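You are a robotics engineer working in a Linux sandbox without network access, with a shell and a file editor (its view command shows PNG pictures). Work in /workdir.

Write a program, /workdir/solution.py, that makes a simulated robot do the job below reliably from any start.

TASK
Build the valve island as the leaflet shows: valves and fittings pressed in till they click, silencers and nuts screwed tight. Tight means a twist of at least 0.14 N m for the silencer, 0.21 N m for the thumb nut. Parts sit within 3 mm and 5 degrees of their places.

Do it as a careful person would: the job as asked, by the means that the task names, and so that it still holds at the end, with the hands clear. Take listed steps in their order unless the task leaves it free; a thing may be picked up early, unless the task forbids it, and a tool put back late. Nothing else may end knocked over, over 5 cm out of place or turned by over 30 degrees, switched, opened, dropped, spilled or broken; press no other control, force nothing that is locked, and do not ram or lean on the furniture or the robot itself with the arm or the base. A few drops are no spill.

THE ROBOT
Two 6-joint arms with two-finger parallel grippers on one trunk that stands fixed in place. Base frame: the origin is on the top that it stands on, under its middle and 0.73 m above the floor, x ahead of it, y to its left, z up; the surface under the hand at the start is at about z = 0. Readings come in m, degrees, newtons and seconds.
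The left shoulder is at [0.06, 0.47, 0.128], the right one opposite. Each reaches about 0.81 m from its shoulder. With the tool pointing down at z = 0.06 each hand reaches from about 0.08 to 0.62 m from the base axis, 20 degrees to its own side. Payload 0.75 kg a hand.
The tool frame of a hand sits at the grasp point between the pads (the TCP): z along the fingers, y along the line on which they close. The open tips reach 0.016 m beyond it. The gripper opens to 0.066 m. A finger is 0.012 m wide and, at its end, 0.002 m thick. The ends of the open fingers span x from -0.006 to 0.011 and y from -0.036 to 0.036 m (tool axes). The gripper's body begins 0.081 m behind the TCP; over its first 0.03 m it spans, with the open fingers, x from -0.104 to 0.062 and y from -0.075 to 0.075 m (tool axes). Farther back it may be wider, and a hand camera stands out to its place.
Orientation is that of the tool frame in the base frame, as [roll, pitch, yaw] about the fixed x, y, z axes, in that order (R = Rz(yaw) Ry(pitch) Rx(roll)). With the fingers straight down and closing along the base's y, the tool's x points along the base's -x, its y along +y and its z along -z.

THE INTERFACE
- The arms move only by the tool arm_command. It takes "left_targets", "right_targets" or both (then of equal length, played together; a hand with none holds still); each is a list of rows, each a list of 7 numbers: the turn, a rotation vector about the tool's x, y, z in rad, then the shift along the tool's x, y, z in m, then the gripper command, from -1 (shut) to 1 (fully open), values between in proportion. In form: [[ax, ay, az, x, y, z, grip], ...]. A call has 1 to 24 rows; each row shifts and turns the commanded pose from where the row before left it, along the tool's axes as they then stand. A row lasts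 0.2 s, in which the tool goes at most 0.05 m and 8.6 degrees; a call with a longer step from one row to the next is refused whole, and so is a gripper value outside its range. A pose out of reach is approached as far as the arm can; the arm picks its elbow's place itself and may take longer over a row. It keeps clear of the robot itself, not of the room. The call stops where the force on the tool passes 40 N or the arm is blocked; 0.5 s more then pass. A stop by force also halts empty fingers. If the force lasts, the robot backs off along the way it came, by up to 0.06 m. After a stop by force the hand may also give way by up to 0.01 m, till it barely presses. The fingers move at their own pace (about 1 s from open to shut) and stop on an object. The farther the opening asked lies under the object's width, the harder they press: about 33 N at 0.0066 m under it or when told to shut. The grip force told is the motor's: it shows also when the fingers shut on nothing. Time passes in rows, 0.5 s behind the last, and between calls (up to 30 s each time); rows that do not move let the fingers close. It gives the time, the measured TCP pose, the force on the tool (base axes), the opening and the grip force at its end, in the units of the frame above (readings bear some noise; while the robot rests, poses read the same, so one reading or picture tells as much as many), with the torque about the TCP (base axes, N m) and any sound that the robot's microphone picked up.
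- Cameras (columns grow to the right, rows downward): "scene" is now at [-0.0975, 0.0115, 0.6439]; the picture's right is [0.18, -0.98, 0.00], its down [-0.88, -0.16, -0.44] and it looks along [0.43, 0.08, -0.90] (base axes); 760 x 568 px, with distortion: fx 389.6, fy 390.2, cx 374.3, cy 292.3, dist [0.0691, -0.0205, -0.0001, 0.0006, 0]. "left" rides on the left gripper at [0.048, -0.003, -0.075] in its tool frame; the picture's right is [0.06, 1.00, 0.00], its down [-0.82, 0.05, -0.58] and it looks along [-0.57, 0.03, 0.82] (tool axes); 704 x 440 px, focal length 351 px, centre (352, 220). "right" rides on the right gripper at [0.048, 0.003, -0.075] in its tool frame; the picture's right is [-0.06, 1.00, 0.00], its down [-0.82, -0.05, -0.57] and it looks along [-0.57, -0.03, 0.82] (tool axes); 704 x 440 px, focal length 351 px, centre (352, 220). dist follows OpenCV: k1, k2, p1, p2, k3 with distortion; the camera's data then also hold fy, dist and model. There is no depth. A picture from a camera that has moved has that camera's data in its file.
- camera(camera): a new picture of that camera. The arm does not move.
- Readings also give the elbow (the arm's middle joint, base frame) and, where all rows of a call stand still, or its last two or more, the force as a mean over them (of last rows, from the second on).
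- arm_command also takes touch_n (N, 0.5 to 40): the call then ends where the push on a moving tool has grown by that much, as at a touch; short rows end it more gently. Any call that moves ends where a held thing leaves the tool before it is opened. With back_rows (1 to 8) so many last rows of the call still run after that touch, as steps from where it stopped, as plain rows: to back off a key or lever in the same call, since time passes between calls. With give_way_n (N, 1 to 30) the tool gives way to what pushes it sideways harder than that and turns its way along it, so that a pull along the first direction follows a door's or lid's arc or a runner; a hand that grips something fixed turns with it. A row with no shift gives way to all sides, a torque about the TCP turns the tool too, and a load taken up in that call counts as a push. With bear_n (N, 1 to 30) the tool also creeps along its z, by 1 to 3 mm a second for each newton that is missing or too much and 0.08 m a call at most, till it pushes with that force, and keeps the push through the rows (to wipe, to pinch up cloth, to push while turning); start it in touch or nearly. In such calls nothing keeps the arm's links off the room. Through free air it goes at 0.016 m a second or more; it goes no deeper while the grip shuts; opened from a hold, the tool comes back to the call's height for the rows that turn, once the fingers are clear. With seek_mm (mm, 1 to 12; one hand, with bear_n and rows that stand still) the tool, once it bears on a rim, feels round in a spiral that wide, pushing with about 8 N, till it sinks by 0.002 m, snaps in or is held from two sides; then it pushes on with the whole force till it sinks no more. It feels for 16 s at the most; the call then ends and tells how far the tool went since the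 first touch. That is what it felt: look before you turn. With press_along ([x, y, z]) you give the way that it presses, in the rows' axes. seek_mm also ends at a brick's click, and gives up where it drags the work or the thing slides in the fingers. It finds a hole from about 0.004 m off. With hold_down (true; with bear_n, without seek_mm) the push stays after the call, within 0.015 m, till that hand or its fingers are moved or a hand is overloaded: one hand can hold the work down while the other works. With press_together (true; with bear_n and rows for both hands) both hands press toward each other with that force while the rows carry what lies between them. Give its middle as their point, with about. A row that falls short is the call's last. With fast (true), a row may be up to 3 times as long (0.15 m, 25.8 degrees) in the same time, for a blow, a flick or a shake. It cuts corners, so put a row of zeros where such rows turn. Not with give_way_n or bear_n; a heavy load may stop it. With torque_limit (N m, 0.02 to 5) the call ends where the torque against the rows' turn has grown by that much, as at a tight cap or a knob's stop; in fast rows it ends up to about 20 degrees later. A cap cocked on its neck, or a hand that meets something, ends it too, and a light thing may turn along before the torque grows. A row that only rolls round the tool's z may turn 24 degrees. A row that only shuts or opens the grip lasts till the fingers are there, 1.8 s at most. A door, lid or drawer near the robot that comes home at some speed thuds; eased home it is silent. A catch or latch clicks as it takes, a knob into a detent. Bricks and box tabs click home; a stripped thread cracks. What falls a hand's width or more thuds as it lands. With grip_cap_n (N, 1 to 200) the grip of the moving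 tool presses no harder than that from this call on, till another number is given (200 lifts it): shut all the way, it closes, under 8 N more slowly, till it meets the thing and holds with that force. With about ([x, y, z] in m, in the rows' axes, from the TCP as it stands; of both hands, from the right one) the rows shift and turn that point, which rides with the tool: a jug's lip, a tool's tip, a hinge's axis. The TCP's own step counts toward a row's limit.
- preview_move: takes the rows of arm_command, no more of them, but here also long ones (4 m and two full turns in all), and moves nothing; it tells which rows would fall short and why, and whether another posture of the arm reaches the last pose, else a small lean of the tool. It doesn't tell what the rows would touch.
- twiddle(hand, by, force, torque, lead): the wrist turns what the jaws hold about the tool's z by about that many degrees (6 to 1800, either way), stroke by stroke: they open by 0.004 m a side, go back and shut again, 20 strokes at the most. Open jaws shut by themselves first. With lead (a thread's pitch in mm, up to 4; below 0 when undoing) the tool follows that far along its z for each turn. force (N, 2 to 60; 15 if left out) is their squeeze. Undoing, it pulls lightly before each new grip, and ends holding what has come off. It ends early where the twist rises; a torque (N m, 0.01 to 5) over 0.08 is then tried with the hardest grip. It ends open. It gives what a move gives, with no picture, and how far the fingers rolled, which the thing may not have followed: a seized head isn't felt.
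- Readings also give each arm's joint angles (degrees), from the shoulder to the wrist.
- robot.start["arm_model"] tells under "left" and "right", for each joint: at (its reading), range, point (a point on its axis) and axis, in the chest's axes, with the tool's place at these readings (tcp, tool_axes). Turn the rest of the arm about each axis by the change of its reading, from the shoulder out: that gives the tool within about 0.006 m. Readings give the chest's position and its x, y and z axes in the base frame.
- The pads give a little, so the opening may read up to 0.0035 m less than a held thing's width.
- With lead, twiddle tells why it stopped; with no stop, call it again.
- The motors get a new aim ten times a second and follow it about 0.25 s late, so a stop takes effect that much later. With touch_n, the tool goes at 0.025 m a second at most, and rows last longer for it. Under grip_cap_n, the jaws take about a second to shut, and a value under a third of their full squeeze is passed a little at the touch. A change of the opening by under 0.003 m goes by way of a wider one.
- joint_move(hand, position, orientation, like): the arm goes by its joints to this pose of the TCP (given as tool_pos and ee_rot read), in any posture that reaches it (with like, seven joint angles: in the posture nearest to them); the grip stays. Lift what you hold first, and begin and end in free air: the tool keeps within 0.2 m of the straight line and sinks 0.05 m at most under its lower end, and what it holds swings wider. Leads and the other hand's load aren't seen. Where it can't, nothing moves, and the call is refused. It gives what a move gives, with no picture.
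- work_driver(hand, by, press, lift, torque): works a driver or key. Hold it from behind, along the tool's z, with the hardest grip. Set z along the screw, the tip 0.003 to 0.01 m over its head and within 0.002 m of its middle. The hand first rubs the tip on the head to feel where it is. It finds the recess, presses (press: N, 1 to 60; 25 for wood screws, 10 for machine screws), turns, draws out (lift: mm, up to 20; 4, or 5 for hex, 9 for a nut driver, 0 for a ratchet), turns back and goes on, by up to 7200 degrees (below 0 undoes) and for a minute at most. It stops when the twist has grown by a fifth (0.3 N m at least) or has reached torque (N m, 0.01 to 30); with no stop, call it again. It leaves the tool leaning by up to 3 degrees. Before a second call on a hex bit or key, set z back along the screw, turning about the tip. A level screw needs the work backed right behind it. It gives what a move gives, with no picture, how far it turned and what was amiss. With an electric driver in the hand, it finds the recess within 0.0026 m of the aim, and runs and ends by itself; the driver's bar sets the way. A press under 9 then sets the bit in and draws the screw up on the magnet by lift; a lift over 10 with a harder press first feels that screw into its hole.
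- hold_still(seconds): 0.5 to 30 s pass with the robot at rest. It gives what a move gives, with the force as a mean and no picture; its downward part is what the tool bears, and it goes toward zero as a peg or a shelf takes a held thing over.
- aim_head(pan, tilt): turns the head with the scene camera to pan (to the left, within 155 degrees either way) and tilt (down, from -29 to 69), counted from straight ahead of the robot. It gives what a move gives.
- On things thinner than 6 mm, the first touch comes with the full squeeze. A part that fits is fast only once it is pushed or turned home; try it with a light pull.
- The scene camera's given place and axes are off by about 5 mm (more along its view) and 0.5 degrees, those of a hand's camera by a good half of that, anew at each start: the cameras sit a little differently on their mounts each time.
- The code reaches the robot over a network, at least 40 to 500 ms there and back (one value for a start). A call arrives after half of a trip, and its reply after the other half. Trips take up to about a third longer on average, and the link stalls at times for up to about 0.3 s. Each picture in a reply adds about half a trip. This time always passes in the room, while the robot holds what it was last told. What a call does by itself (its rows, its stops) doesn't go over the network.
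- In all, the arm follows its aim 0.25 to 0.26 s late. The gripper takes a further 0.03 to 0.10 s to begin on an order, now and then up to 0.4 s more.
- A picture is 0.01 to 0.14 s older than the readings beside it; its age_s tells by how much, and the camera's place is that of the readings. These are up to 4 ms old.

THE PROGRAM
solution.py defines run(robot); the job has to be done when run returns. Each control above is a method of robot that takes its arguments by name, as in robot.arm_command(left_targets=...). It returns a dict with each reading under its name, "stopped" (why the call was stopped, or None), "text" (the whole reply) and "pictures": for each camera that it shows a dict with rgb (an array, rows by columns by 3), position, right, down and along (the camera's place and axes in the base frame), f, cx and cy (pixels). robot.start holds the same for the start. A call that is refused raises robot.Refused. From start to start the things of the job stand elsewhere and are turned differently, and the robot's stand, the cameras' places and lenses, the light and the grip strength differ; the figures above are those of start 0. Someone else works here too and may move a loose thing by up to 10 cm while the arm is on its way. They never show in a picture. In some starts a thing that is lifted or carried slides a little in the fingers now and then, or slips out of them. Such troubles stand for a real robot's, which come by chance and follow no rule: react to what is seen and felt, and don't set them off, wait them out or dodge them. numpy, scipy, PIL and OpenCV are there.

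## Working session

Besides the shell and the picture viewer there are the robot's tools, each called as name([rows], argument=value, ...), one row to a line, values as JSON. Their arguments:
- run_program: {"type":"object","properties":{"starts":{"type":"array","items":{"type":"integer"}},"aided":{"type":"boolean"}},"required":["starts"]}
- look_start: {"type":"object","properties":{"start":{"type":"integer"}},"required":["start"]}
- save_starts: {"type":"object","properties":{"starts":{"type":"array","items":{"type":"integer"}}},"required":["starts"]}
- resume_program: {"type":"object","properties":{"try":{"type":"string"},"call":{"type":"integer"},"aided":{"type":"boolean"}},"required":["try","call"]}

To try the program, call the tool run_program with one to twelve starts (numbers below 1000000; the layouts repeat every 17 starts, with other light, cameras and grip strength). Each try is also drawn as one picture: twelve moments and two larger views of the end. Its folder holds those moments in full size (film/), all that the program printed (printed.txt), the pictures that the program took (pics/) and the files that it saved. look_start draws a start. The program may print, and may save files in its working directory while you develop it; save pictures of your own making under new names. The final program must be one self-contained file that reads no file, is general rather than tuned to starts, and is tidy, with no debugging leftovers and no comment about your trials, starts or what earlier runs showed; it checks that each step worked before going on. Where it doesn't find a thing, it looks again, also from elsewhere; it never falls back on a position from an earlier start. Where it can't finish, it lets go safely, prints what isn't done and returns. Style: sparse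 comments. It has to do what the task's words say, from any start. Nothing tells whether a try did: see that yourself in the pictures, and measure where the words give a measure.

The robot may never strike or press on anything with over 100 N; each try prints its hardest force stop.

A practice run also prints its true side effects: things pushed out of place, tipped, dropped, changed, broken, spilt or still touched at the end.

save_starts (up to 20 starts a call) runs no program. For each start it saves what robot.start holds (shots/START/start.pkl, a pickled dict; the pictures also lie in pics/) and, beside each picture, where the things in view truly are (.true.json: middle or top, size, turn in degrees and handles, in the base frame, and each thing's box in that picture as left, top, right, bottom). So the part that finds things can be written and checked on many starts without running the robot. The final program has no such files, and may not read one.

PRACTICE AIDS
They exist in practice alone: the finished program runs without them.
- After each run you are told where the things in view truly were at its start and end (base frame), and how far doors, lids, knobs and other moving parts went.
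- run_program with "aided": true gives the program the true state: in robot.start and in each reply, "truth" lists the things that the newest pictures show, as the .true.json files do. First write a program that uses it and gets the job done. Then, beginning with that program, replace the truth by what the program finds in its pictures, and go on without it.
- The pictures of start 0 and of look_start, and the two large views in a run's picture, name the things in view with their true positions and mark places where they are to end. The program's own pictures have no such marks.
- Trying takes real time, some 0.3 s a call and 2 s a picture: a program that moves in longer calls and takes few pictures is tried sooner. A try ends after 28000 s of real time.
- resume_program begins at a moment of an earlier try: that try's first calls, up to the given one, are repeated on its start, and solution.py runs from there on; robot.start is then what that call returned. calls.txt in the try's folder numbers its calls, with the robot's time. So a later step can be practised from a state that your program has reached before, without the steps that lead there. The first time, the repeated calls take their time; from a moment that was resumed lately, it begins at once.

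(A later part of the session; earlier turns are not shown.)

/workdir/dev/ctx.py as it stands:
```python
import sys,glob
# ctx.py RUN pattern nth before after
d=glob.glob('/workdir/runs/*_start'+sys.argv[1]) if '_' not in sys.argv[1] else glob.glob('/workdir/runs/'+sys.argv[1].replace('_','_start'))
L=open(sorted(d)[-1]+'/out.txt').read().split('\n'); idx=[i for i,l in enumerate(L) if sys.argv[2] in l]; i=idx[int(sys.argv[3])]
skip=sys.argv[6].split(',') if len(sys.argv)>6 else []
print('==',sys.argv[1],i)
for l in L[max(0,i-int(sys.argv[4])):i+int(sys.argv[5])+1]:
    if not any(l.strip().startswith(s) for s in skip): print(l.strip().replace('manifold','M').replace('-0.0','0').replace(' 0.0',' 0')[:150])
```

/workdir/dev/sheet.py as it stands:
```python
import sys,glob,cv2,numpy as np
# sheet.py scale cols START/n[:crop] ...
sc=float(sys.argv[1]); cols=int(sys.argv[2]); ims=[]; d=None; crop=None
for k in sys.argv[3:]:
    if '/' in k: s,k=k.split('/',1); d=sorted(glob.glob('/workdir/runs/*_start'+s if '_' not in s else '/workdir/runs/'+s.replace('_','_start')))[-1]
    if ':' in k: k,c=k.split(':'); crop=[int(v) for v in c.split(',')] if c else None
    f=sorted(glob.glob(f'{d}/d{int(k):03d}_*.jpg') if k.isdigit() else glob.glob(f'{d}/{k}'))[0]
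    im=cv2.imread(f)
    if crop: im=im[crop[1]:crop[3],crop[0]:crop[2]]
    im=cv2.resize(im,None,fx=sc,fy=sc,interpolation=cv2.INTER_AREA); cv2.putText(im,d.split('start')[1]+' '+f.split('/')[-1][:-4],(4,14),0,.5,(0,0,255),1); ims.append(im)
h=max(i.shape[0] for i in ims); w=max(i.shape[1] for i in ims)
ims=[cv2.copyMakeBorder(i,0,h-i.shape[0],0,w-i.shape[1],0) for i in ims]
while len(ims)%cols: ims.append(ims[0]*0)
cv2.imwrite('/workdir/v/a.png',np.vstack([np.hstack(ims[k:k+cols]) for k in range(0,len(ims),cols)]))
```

View /workdir/v/a.png

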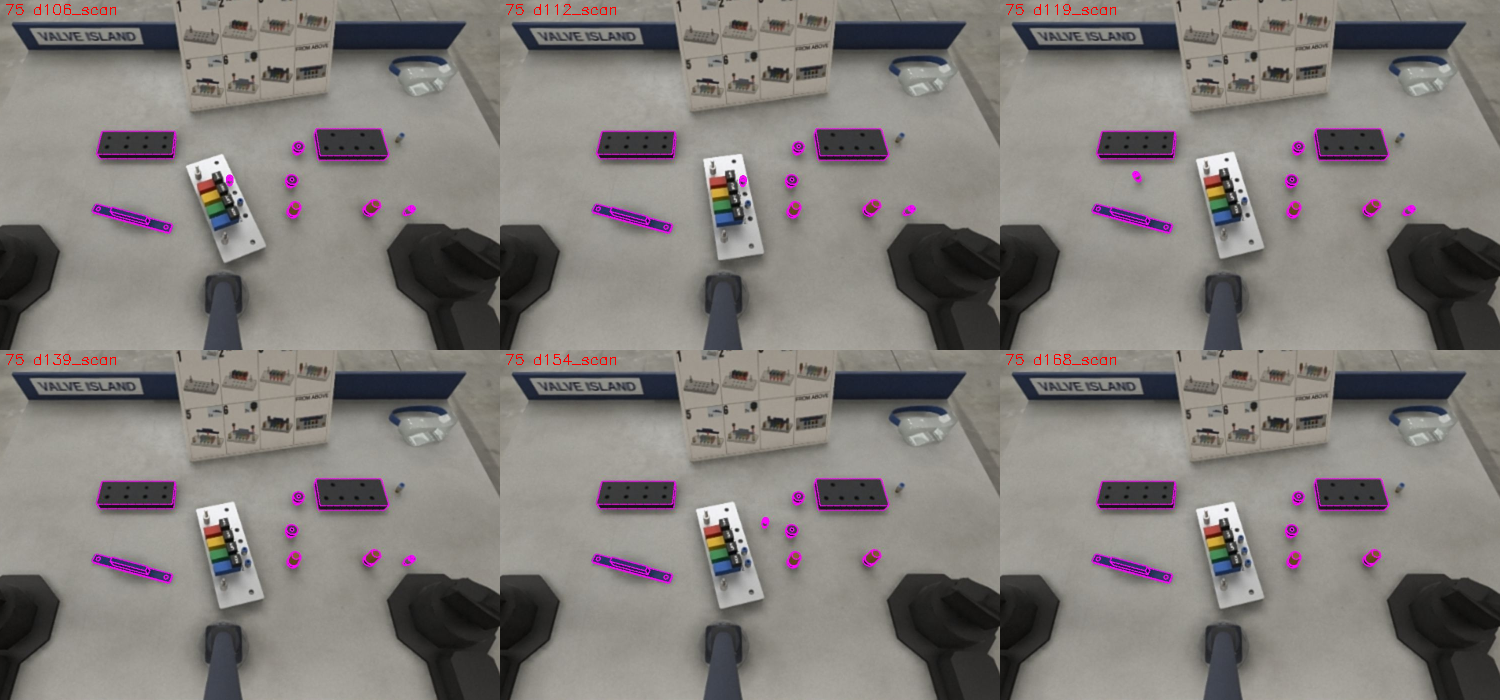

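```bash
cd /workdir && grep "plan\|DONE\|SETBACK\|STOP\|scan\|INJ\|TRUTH\|seated" runs/022_start73/out.txt | sed 's/^ *//' | cut -c1-120 | sed -n '13,62p'; echo; grep "plan\|scan" runs/022_start72/out.txt | sed -n '19,30p'| cut -c1-100
```

```text
scan #74 11 of 11
plan 1.7 fitting right (15, 0, 0.0) (48, -36, 13)
INJECT fitting [ 0.38 -0.02  0.05]
SETBACK injected drop
TRUTH tube fitting [ 0.37 -0.05  0.03] t90 y156
scan #85 11 of 11 fitting lies
plan 1.7 fitting right (15, 0, 0.0) (48, -36, 13)
INJECT fitting [ 0.52 -0.23  0.1 ]
SETBACK injected drop
TRUTH tube fitting [ 0.37 -0.05  0.03] t90 y156 tube fitting [ 0.53 -0.25  0.01] t90 y27
scan #91 10 of 11 fitting lies
plan 1.7 fitting right (15, 0, 0.0) (48, -36, 13)
INJECT fitting [ 0.38 -0.03  0.1 ]
SETBACK injected drop
TRUTH tube fitting [0.29 0.01 0.01] t90 y-44 tube fitting [ 0.53 -0.25  0.01] t90 y27 tube fitting [ 0.37 -0.05  0.03] t
scan #97 10 of 11 fitting lies fitting lies
plan 1.9 fitting right (15, 0, 0.0) (48, -36, 13)
INJECT fitting [ 0.16 -0.25  0.01]
SETBACK injected drop
TRUTH tube fitting [0.29 0.01 0.01] t90 y-44 tube fitting [ 0.53 -0.25  0.01] t90 y27 tube fitting [ 0.37 -0.05  0.03] t
scan #103 10 of 11 fitting lies fitting lies
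plan 1.6 fitting left (15, 0, 0.0) (-48, -36, 13)
DONE fitting (-48, -36, 13) real 575 sim 683.1
scan #117 9 of 10 fitting lies fitting lies
plan 8.6 fitting left (15, 50, 0.5) None
scan #124 9 of 10 fitting lies
plan 1.7 fitting left (15, 0, 0.0) (-16, -36, 13)
DONE fitting (-16, -36, 13) real 690 sim 829.4
scan #140 8 of 9 fitting lies
plan inf fitting None None None
scan #141 1 of 9
scan #142 6 of 9
scan #143 3 of 9 fitting lies
scan #144 5 of 9 fitting lies fitting lies
scan #145 5 of 9 fitting lies
scan #146 6 of 9 fitting lies
SETBACK no fitting can be taken
scan #148 8 of 9 fitting lies
plan 3.6 fitting left (15, 0, 0.0) (16, -36, 13)
scan #152 2 of 9
SETBACK the fitting is not as it was seen
scan #154 8 of 9 fitting lies
plan inf fitting None None None
scan #155 3 of 9 fitting lies
scan #156 6 of 9
scan #157 3 of 9 fitting lies
scan #158 5 of 9 fitting lies fitting lies
scan #159 5 of 9 fitting lies
scan #160 6 of 9 fitting lies
SETBACK no fitting can be taken

  scan #143 8 of 8
plan inf fitting None None None
  scan #144 2 of 8
  scan #145 4 of 8
  scan #146 3 of 8 nut lies
  scan #147 4 of 8
  scan #148 4 of 8
  scan #149 4 of 8 fitting lies
  scan #151 8 of 8
plan inf fitting None None None
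  scan #152 2 of 8
  scan #153 3 of 8
```

```bash
cd /workdir && grep "plan\|DONE\|SETBACK\|STOP\|scan\|INJ\|TRUTH\|seated" runs/022_start73/out.txt | sed 's/^ *//' | cut -c1-120 | sed -n '63,76p'; python dev/sheet.py 0.55 3 73/140:300,200,1300,900 162 72/143 149: 73/158 159
```

```text
scan #162 8 of 9 fitting lies
plan 3.8 fitting left (15, 10, 0.0) (16, -36, 13)
SETBACK the manifold is not where it was
scan #172 9 of 9 fitting lies
plan 1.9 fitting left (15, 0, 0.0) (16, -36, 13)
DONE fitting (16, -36, 13) real 1128 sim 1157.2
scan #187 8 of 8 fitting lies
plan 26.0 fitting right (15, 90, 0.0) None
scan #194 8 of 8 fitting lies
plan 7.0 fitting right (15, 50, 0.0) None
scan #201 8 of 8
plan 1.7 fitting right (15, 0, 0.0) (48, -36, 13)
DONE fitting (48, -36, 13) real 1286 sim 1360.2
scan #215 7 of 7
```

View /workdir/v/a.png

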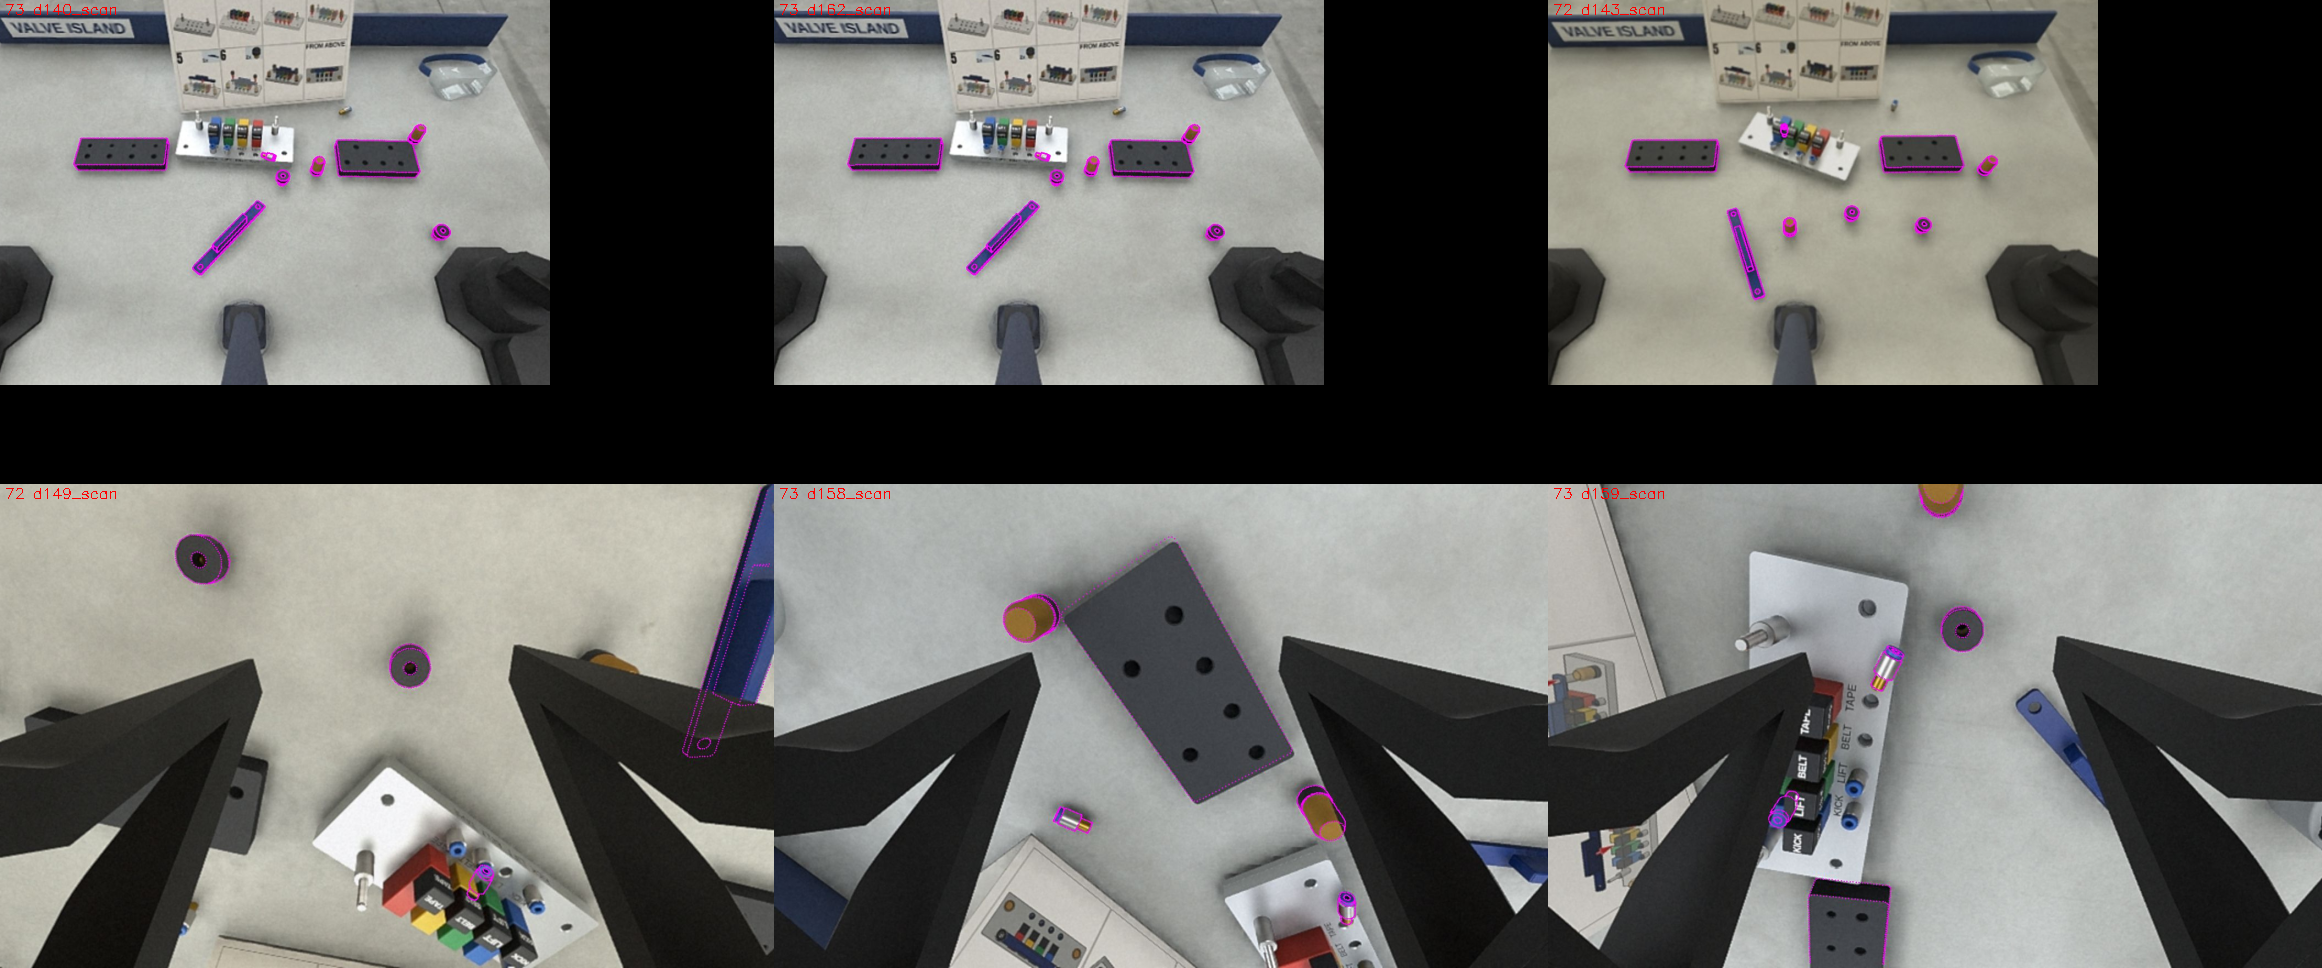

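```bash
cd /workdir && ls runs/022_start72/pics | wc -l; ls runs/022_start72/pics | sed -n '1,8p'; ls runs/022_start72/pics | grep scene | tail -4; sed -n 128,146p src/10_vision.py; sed -n 261,267p src/10_vision.py; cat dev/data.py; df -h /workdir | tail -1; du -sh runs
```

```text
560
000_left.json
000_left.png
000_right.json
000_right.png
000_scene.json
000_scene.png
005_scene.json
005_scene.png
883_scene.json
883_scene.png
900_scene.json
900_scene.png

    def edges(self, T):
        eye = inv(T)[:3, 3]
        ray = unit(eye - self.p)
        f1, f2 = (ray * self.n1).sum(1) > 0, (ray * self.n2).sum(1) > 0
        hole = self.solid == len(self.corners)
        idx = np.flatnonzero(np.where(hole, f1, (f1 != f2) | (f1 & self.crease)))
        idx = idx[~self.hides(eye, self.p[idx])]
        return idx, (f1 != f2)[idx] | hole[idx]

    def draw(self, view, T, canvas, values=None, origin=(0, 0)):
        clouds = [apply(T, v) for v in self.corners]
        for k in np.argsort([-np.linalg.norm(c.mean(0)) for c in clouds]):
            if clouds[k][:, 2].min() > 0.005:
                uv = np.clip(view.project(clouds[k]) - origin, -4000, 4000)
                poly = cv2.convexHull(np.round(uv * 8).astype(np.int32))
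                cv2.fillConvexPoly(canvas, poly, 1 if values is None else int(values[k]), shift=3)
        return canvas

def masked(view, eye, solids):
    mask = np.zeros((view.h, view.w), np.uint8)
    for solid in solids:
        cam = apply(inv(eye), solid)
        if cam[:, 2].max() > 0.01:
            cv2.fillConvexPoly(mask, cv2.convexHull(np.clip(view.project(cam), -4000, 4000).astype(np.int32)), 1)
    return mask
import sys,glob,pickle; sys.path.insert(0,'/workdir/dev')
from core import *
np.set_printoptions(precision=2,suppress=True,linewidth=200)
RUNS={int(d.split('start')[1])%17:d for d in glob.glob('/workdir/runs/01[23]_*')}
def load(l): return pickle.load(open(RUNS[l]+'/log.pkl','rb'))
NAMES = {'kick valve': 'kick', 'lift valve': 'lift', 'belt valve': 'belt', 'tape valve': 'tape', 'tube fitting': 'fitting', 'thumb nut': 'nut', 'clamp rail': 'rail'}
def truth(D):
    out=[]
    for e in D['log']:
        for t in e['truth'] or []:
            if not any(o['name']==t['name'] and np.linalg.norm(np.subtract(o['centre'],t['centre']))<.004 for o in out): out.append(t)
    return out
/dev/vda        252G  5.6G   76G   7% /
4.1G	runs
```

```bash
cd /workdir && grep "plan\|DONE\|SETBACK\|STOP\|scan\|INJ\|TRUTH\|seated\|overlap" runs/022_start84/out.txt | sed 's/^ *//' | cut -c1-130 | sed -n '1,60p' | grep -n "" | sed -n '3,52p'
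```

```text
3:overlap 0.94
4:DONE tape (48, 14.2, 13) real 95 sim 100.2
5:scan #22 14 of 14 belt lies
6:plan 1.6 lift left (60, 0, 0.0) (-16, 14.2, 13)
7:overlap 0.94
8:INJECT lift [0.33 0.13 0.11]
9:SETBACK injected drop
10:TRUTH lift valve [0.33 0.25 0.01] t90 y-136 belt valve [0.52 0.26 0.01] t90 y-177
11:scan #28 14 of 14 belt lies lift lies
12:plan 1.9 kick left (60, 0, 0.0) (-48, 14.2, 13)
13:overlap 0.93
14:DONE kick (-48, 14.2, 13) real 200 sim 217.1
15:scan #44 13 of 13 belt lies lift lies
16:plan 7.4 lift left (60, 45, 0.5) None
17:overlap 0.87
18:scan #48 0 of 13
19:SETBACK the lift is not as it was seen
20:scan #50 12 of 13 belt lies
21:plan 26.1 belt left (60, 90, 0.5) None
22:overlap 0.97
23:STOP stopped in row 5 (left hand): the force on the tool passed its limit at 40 N (the readings are from after the stop); the comm
24:scan #57 12 of 13 belt lies
25:plan 25.5 belt left (22, 135, 0.3) None
26:scan #59 8 of 13 belt lies fitting lies fitting lies
27:SETBACK the belt is not as it was seen
28:scan #61 12 of 13 belt lies
29:plan 7.1 belt left (60, 45, 0.5) None
30:scan #63 3 of 13
31:SETBACK the belt is not as it was seen
32:scan #65 12 of 13 belt lies
33:plan 1.6 belt left (60, 0, 0.0) (16, 14.2, 13)
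34:scan #67 2 of 13 belt lies
35:SETBACK the belt is not as it was seen
36:scan #69 11 of 13
37:plan 7.0 belt left (60, 50, 0.5) None
38:scan #71 5 of 13
39:SETBACK the belt is not as it was seen
40:scan #73 11 of 13
41:plan inf None None None None
42:scan #74 8 of 13 lift lies
43:scan #75 9 of 13 belt lies silencer lies
44:scan #76 4 of 13 belt lies
45:scan #77 5 of 13
46:scan #78 6 of 13 rail lies silencer lies belt lies
47:scan #79 6 of 13
48:SETBACK no lift can be taken
49:scan #81 13 of 13 belt lies lift lies
50:plan 25.8 belt left (22, 135, 0.3) None
51:scan #83 6 of 13 belt lies silencer lies fitting lies
52:SETBACK the belt is not as it was seen
```

```bash
cd /workdir && python dev/ctx.py 84 "plan 7.4" 0 0 34 | cut -c1-110; python dev/sheet.py 0.42 4 84/45 46 47 48 52 54 55 56 58 59 63 74
```

```text
== 84 93
plan 7.4 lift left (60, 45, 0.5) None
see #45 lift 0.54 0 -0.8 0.4 -0.5 -1.3 -2.3
overlap 0.87
see #46 lift 0.49 0 -0.1 0.1 -0.6 0.3 0.3
miss 0.1 -0.2 0.4 0.5 -0.5 0.2
see #47 lift 0.36 -0.2 -0.4 -0.4 -0.7 0.2 0.8
scan #48 0 of 13
SETBACK the lift is not as it was seen
see #49 M 0.83 0 -0.1 0 0 -0.1 -0.1
scan #50 12 of 13 belt lies
plan 26.1 belt left (60, 90, 0.5) None
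see #51 belt 0.68 -0.8 -0.5 0.3 -3.7 -1.5 -3.7
overlap 0.97
see #52 belt 0.63 -0.1 -0.3 -0.1 0.3 -0.2 0
miss -0.2 -0.4 -0.1 0.3 -1.1 0.4
see #53 belt 0.56 -0.1 -0.4 0 0.4 0 -0.2
miss 0.2 -0.2 0.2 0.7 -1.6 0
held #54 0.58 0.1 -0.1 0.2 0.3 0.1 -0.7 gap 59.1
set down 23.5 -87.8 23.5 340.0 220.0 10.8
held #55 0.56 0 -0.1 0 0 0 0 gap 59.1
STOP stopped in row 5 (left hand): the force on the tool passed its limit at 40 N (the readings are from after
sink 2.0 2.1 [-0.1 -0.1 18.7]
table 0.1 -0.8 2.4 20.7 -7.4 -2.4 [-1.5  0.4 23. ]
see #56 M 0.83 0 -0.1 0 0 0.1 -0.1
scan #57 12 of 13 belt lies
plan 25.5 belt left (22, 135, 0.3) None
see #58 belt 0.25 -1.1 -1.4 -3.0 3.2 1.0 -9.2
scan #59 8 of 13 belt lies fitting lies fitting lies
SETBACK the belt is not as it was seen
see #60 M 0.83 0 -0.1 0 0 -0.1 -0.1
scan #61 12 of 13 belt lies
plan 7.1 belt left (60, 45, 0.5) None
see #62 belt 0.12 -0.6 -0.3 1.3 11.4 9.2 4.0
scan #63 3 of 13
SETBACK the belt is not as it was seen
```

View /workdir/v/a.png

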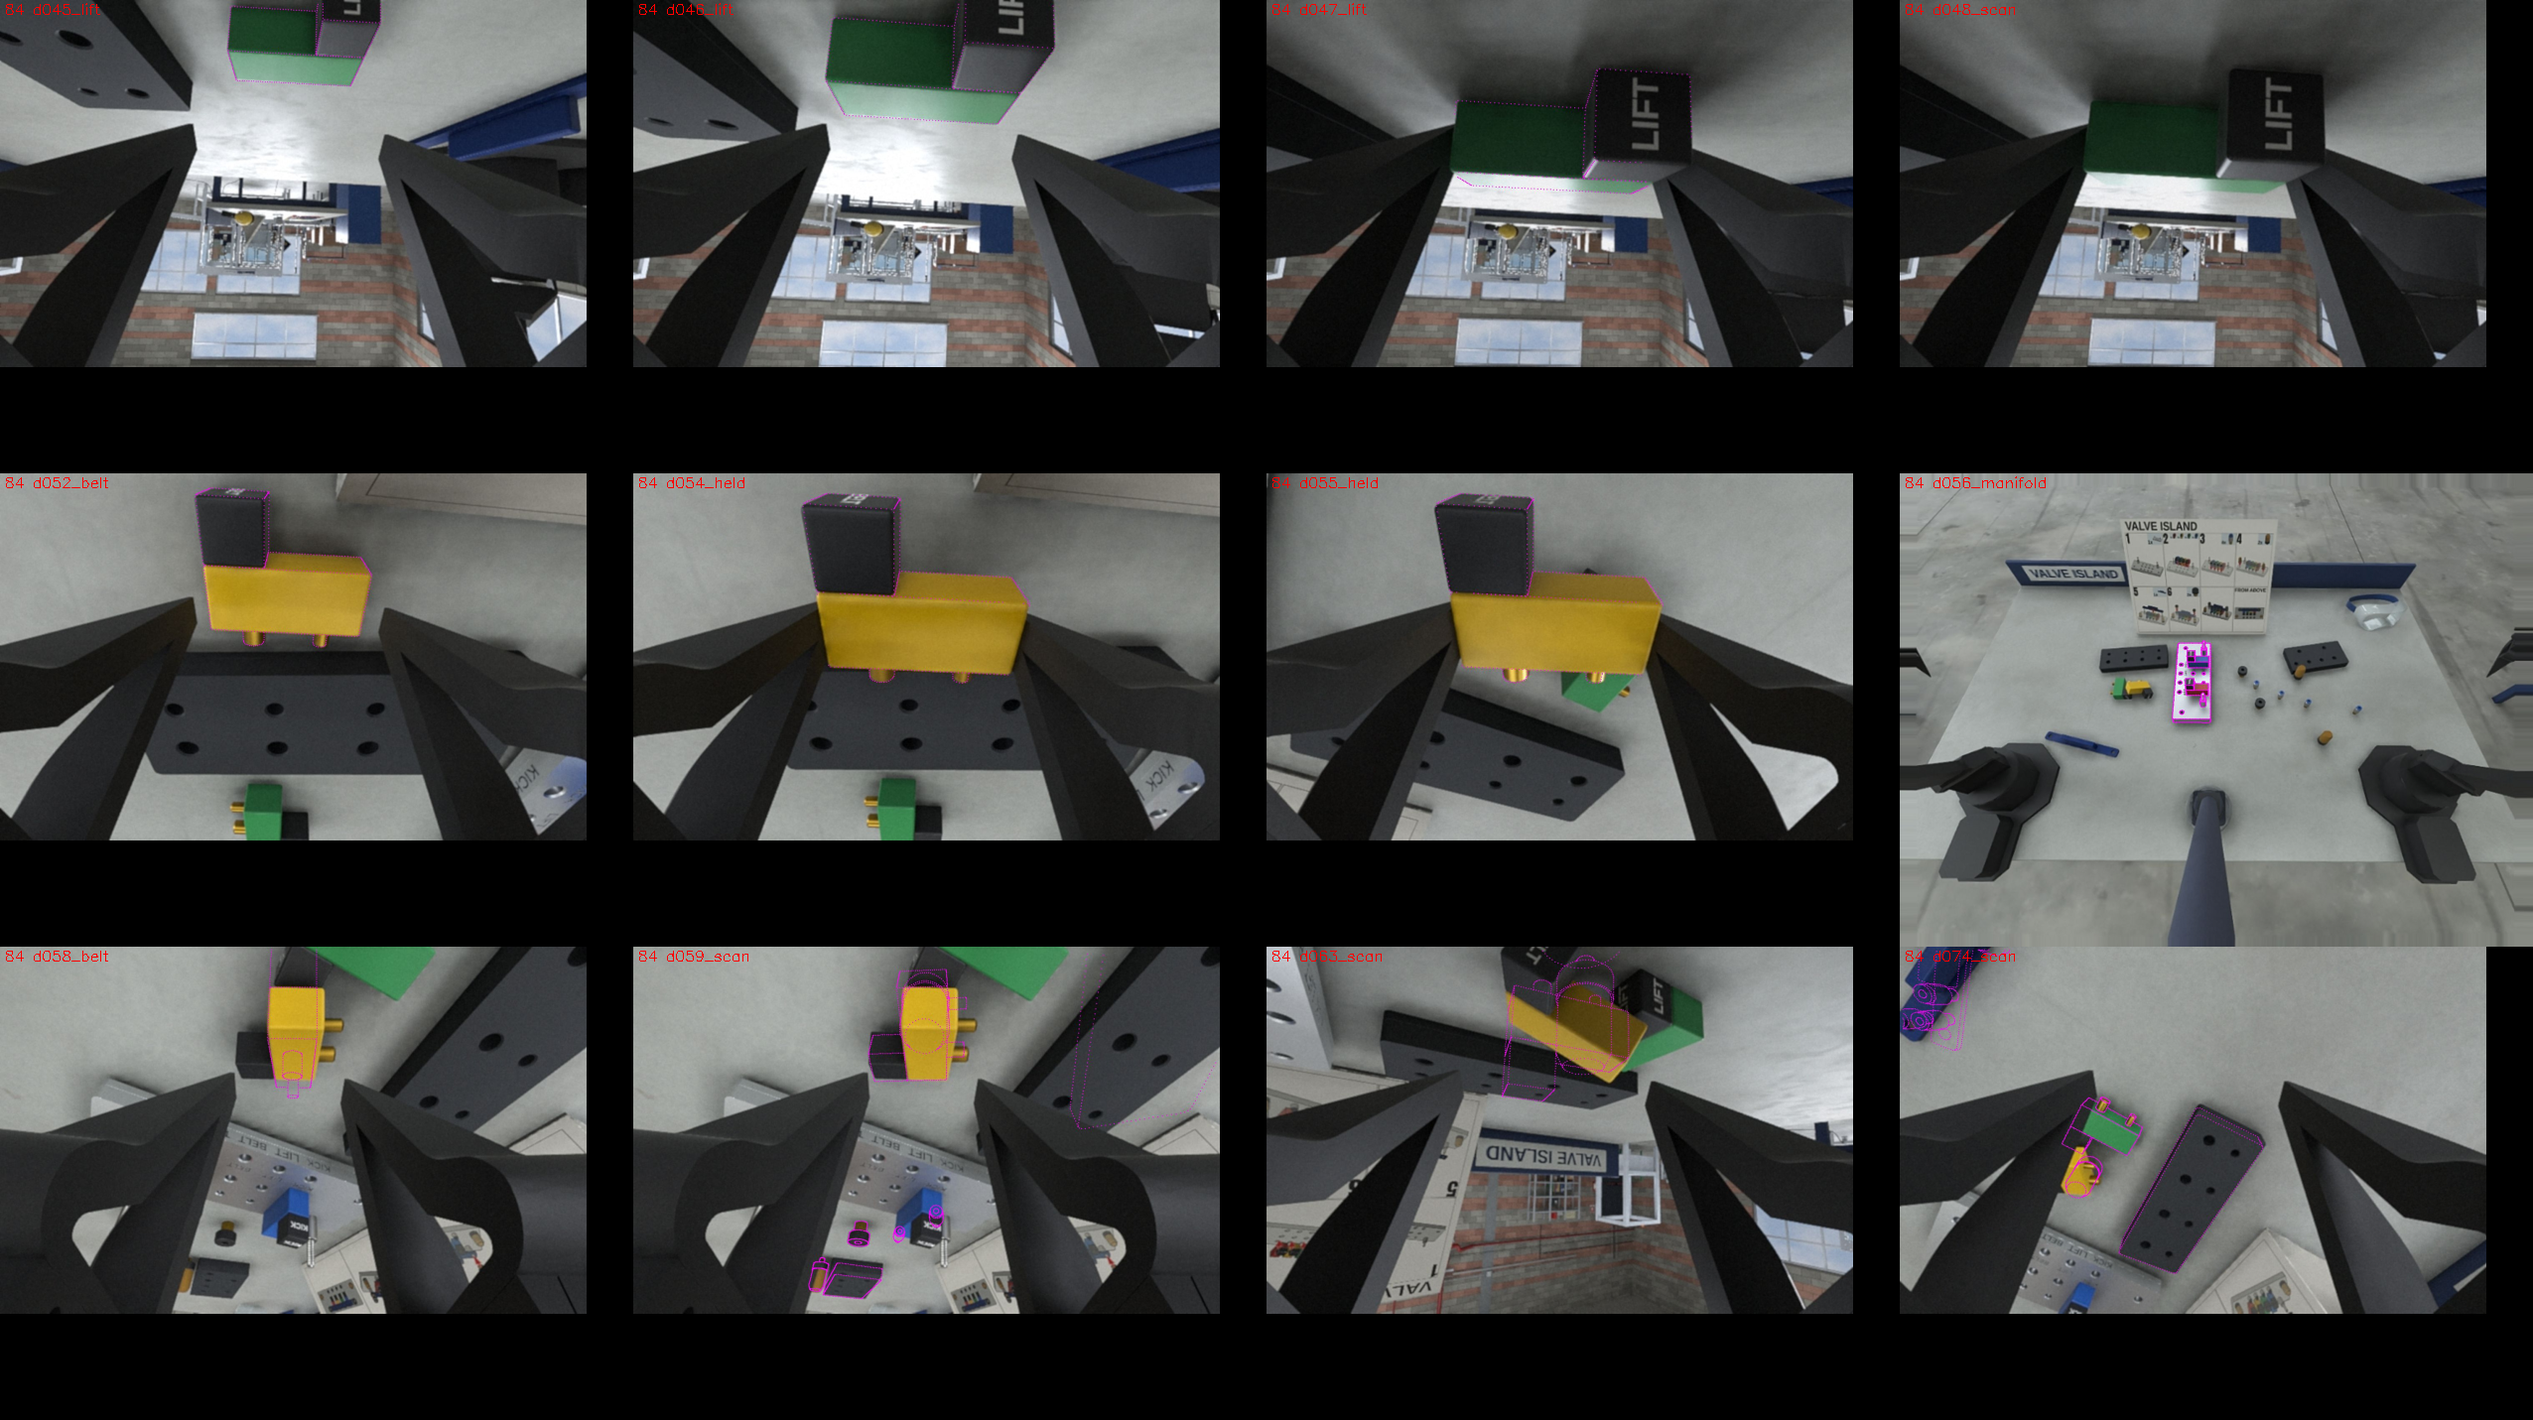

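```bash
cd /workdir && for s in 69 74 80 76 73; do grep -B3 "SETBACK the manifold" runs/022_start$s/out.txt | grep -v "^--\|wider\|SETBACK" | sed "s/^ */$s /; s/manifold/M/" | cut -c1-80 | grep see; done; cat runs/022_*/out.txt | awk '/ see #/{k=($3=="manifold")?"M":"part"; b=int($4*20)/20; h[k" "b]++} END{for(x in h) print x, h[x]}' | sort | awk '$2<0.55' | tr '\n' ';'
```

```text
69 see #378 M 0.22 0.0 -0.3 -5.4 -4.0 2.1 -3.2
69 see #397 M 0.39 -0.2 0.1 0.1 0.3 0.0 -0.1
69 see #398 M 0.29 -0.5 0.1 1.1 0.5 1.2 -0.7
69 see #431 M 0.44 0.0 0.1 0.0 0.3 -0.2 -0.1
69 see #432 M 0.37 0.4 0.2 -1.2 0.0 -2.0 0.3
69 see #449 M 0.40 -0.0 0.2 0.6 0.3 0.9 -0.8
69 see #450 M 0.36 0.3 0.4 -1.2 -0.2 -2.1 0.0
74 see #369 M 0.21 0.9 -0.2 3.3 -5.9 16.2 -3.1
80 see #231 M 0.38 0.1 0.1 -0.9 -0.5 2.4 0.5
80 see #240 M 0.38 0.2 0.1 -0.9 -0.5 3.4 -0.1
80 see #250 M 0.34 -0.4 -0.6 -2.0 0.4 -3.5 1.7
76 see #343 M 0.35 0.1 0.3 -0.1 0.4 1.2 0.9
76 see #391 M 0.40 0.2 -0.1 -0.1 -0.0 0.1 0.4
76 see #392 M 0.34 0.0 -0.1 -0.1 0.2 -0.0 -0.3
73 see #169 M 0.32 0.6 -0.3 0.1 -13.1 15.3 3.8
M 0.2 2;M 0.25 1;M 0.3 3;M 0.35 16;M 0.4 62;M 0.45 121;M 0.5 249;part 0 2;part 0.05 1;part 0.1 5;part 0.15 1;part 0.2 1;part 0.25 6;part 0.3 8;part 0.35 3;part 0.4 4;part 0.45 21;part 0.5 51;
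```

```bash
cd /workdir && python dev/sheet.py 0.4 4 69/378 398 432 74/369 80/231 250 76/343 392; sed -n 148,209p src/10_vision.py
```

```text
def outline(view, shape, T, blocked=None):
    idx, rim = shape.edges(T)
    cam = apply(T, shape.p[idx])
    uv = view.project(cam)
    along = view.project(apply(T, shape.p[idx] + 1e-4 * shape.t[idx])) - uv
    size = np.linalg.norm(along, axis=1) / 1e-4 * cam[:, 2] / view.f[0]
    normal = unit(along[:, ::-1] * [1, -1])
    hole = shape.solid[idx] == len(shape.corners)
    outward = np.where(hole[:, None], -shape.n2[idx], shape.n1[idx] + shape.n2[idx])
    side = view.project(apply(T, shape.p[idx] + 1e-4 * outward)) - uv
    normal *= np.where((side * normal).sum(1) < 0, -1, 1)[:, None]
    ok = (cam[:, 2] > 0.02) & (uv > 3).all(1) & (uv < [view.w - 4, view.h - 4]).all(1)
    if blocked is not None:
        ij = np.clip(np.round(uv).astype(int), 0, [view.w - 1, view.h - 1])
        ok &= blocked[ij[:, 1], ij[:, 0]] == 0
    weight = shape.weight[idx] * np.minimum(size, 1) * np.where(rim, 1, 0.5)
    return idx[ok], uv[ok], normal[ok], weight[ok]


def candidates(view, shape, idx, uv, normal, reach, blocked):
    s = np.arange(-reach - 3, reach + 3.01, 0.5)
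    pts = uv[:, None] + s[None, :, None] * normal[:, None]
    tangent = normal[:, None, ::-1] * [1, -1]
    prof = sum(view.sample(pts + k * tangent) for k in (-1, 0, 1)) / 3
    diff = prof[:, 2:] - prof[:, :-2]
    g = np.linalg.norm(diff, axis=2) / np.sqrt(3)
    hole = shape.solid[idx] == len(shape.corners)
    g[hole] = np.maximum(diff[hole].mean(2), 0)
    mid, lo, hi = g[:, 1:-1], g[:, :-2], g[:, 2:]
    peak = (mid > lo) & (mid >= hi)
    offset = s[2:-2] + 0.25 * (lo - hi) / np.minimum(lo - 2 * mid + hi, -1e-6) * peak
    strength = peak * mid ** 2 / (mid ** 2 + 7.0 ** 2)
    if blocked is not None:
        strength *= view.sample(pts[:, 2:-2], blocked) == 0
    return offset, strength


def fit(view, shape, T, prior, blocked=None, reach=(8, 4, 2)):
    """Refines T (shape in camera). prior: (pose, 6x6 information in the shape's axes)."""
    T0, info = prior
    H = info
    for r in reach:
        idx, uv, normal, weight = outline(view, shape, T, blocked)
        if len(idx) < 12:
            return T, 0.0, info
        offset, strength = candidates(view, shape, idx, uv, normal, r, blocked)
        p = shape.p[idx]
        for sigma in np.geomspace(r / 2, max(r / 5, 0.5), 4):
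            cam = apply(T, p)
            now = ((view.project(cam) - uv) * normal).sum(1)
            like = strength * np.exp(-0.5 * ((offset - now[:, None]) / sigma) ** 2)
            total = like.sum(1)
            error = (like * offset).sum(1) / np.maximum(total, 1e-9) - now
            w = weight * total / (total + 0.15) / (sigma + 1) ** 2
            nf = normal * view.f / cam[:, 2:]
            d = np.c_[nf, -(nf * cam[:, :2]).sum(1) / cam[:, 2]] @ T[:3, :3]
            J = np.c_[np.cross(p, d), d]
            H = J.T @ (J * w[:, None]) + info
            T = T @ twist(np.linalg.solve(H, J.T @ (w * error) - info @ untwist(inv(T0) @ T)))
    near = strength * np.exp(-0.5 * ((offset - now[:, None]) / 0.9) ** 2)
    return T, float(near.max(1) @ weight / weight.sum()), H
```

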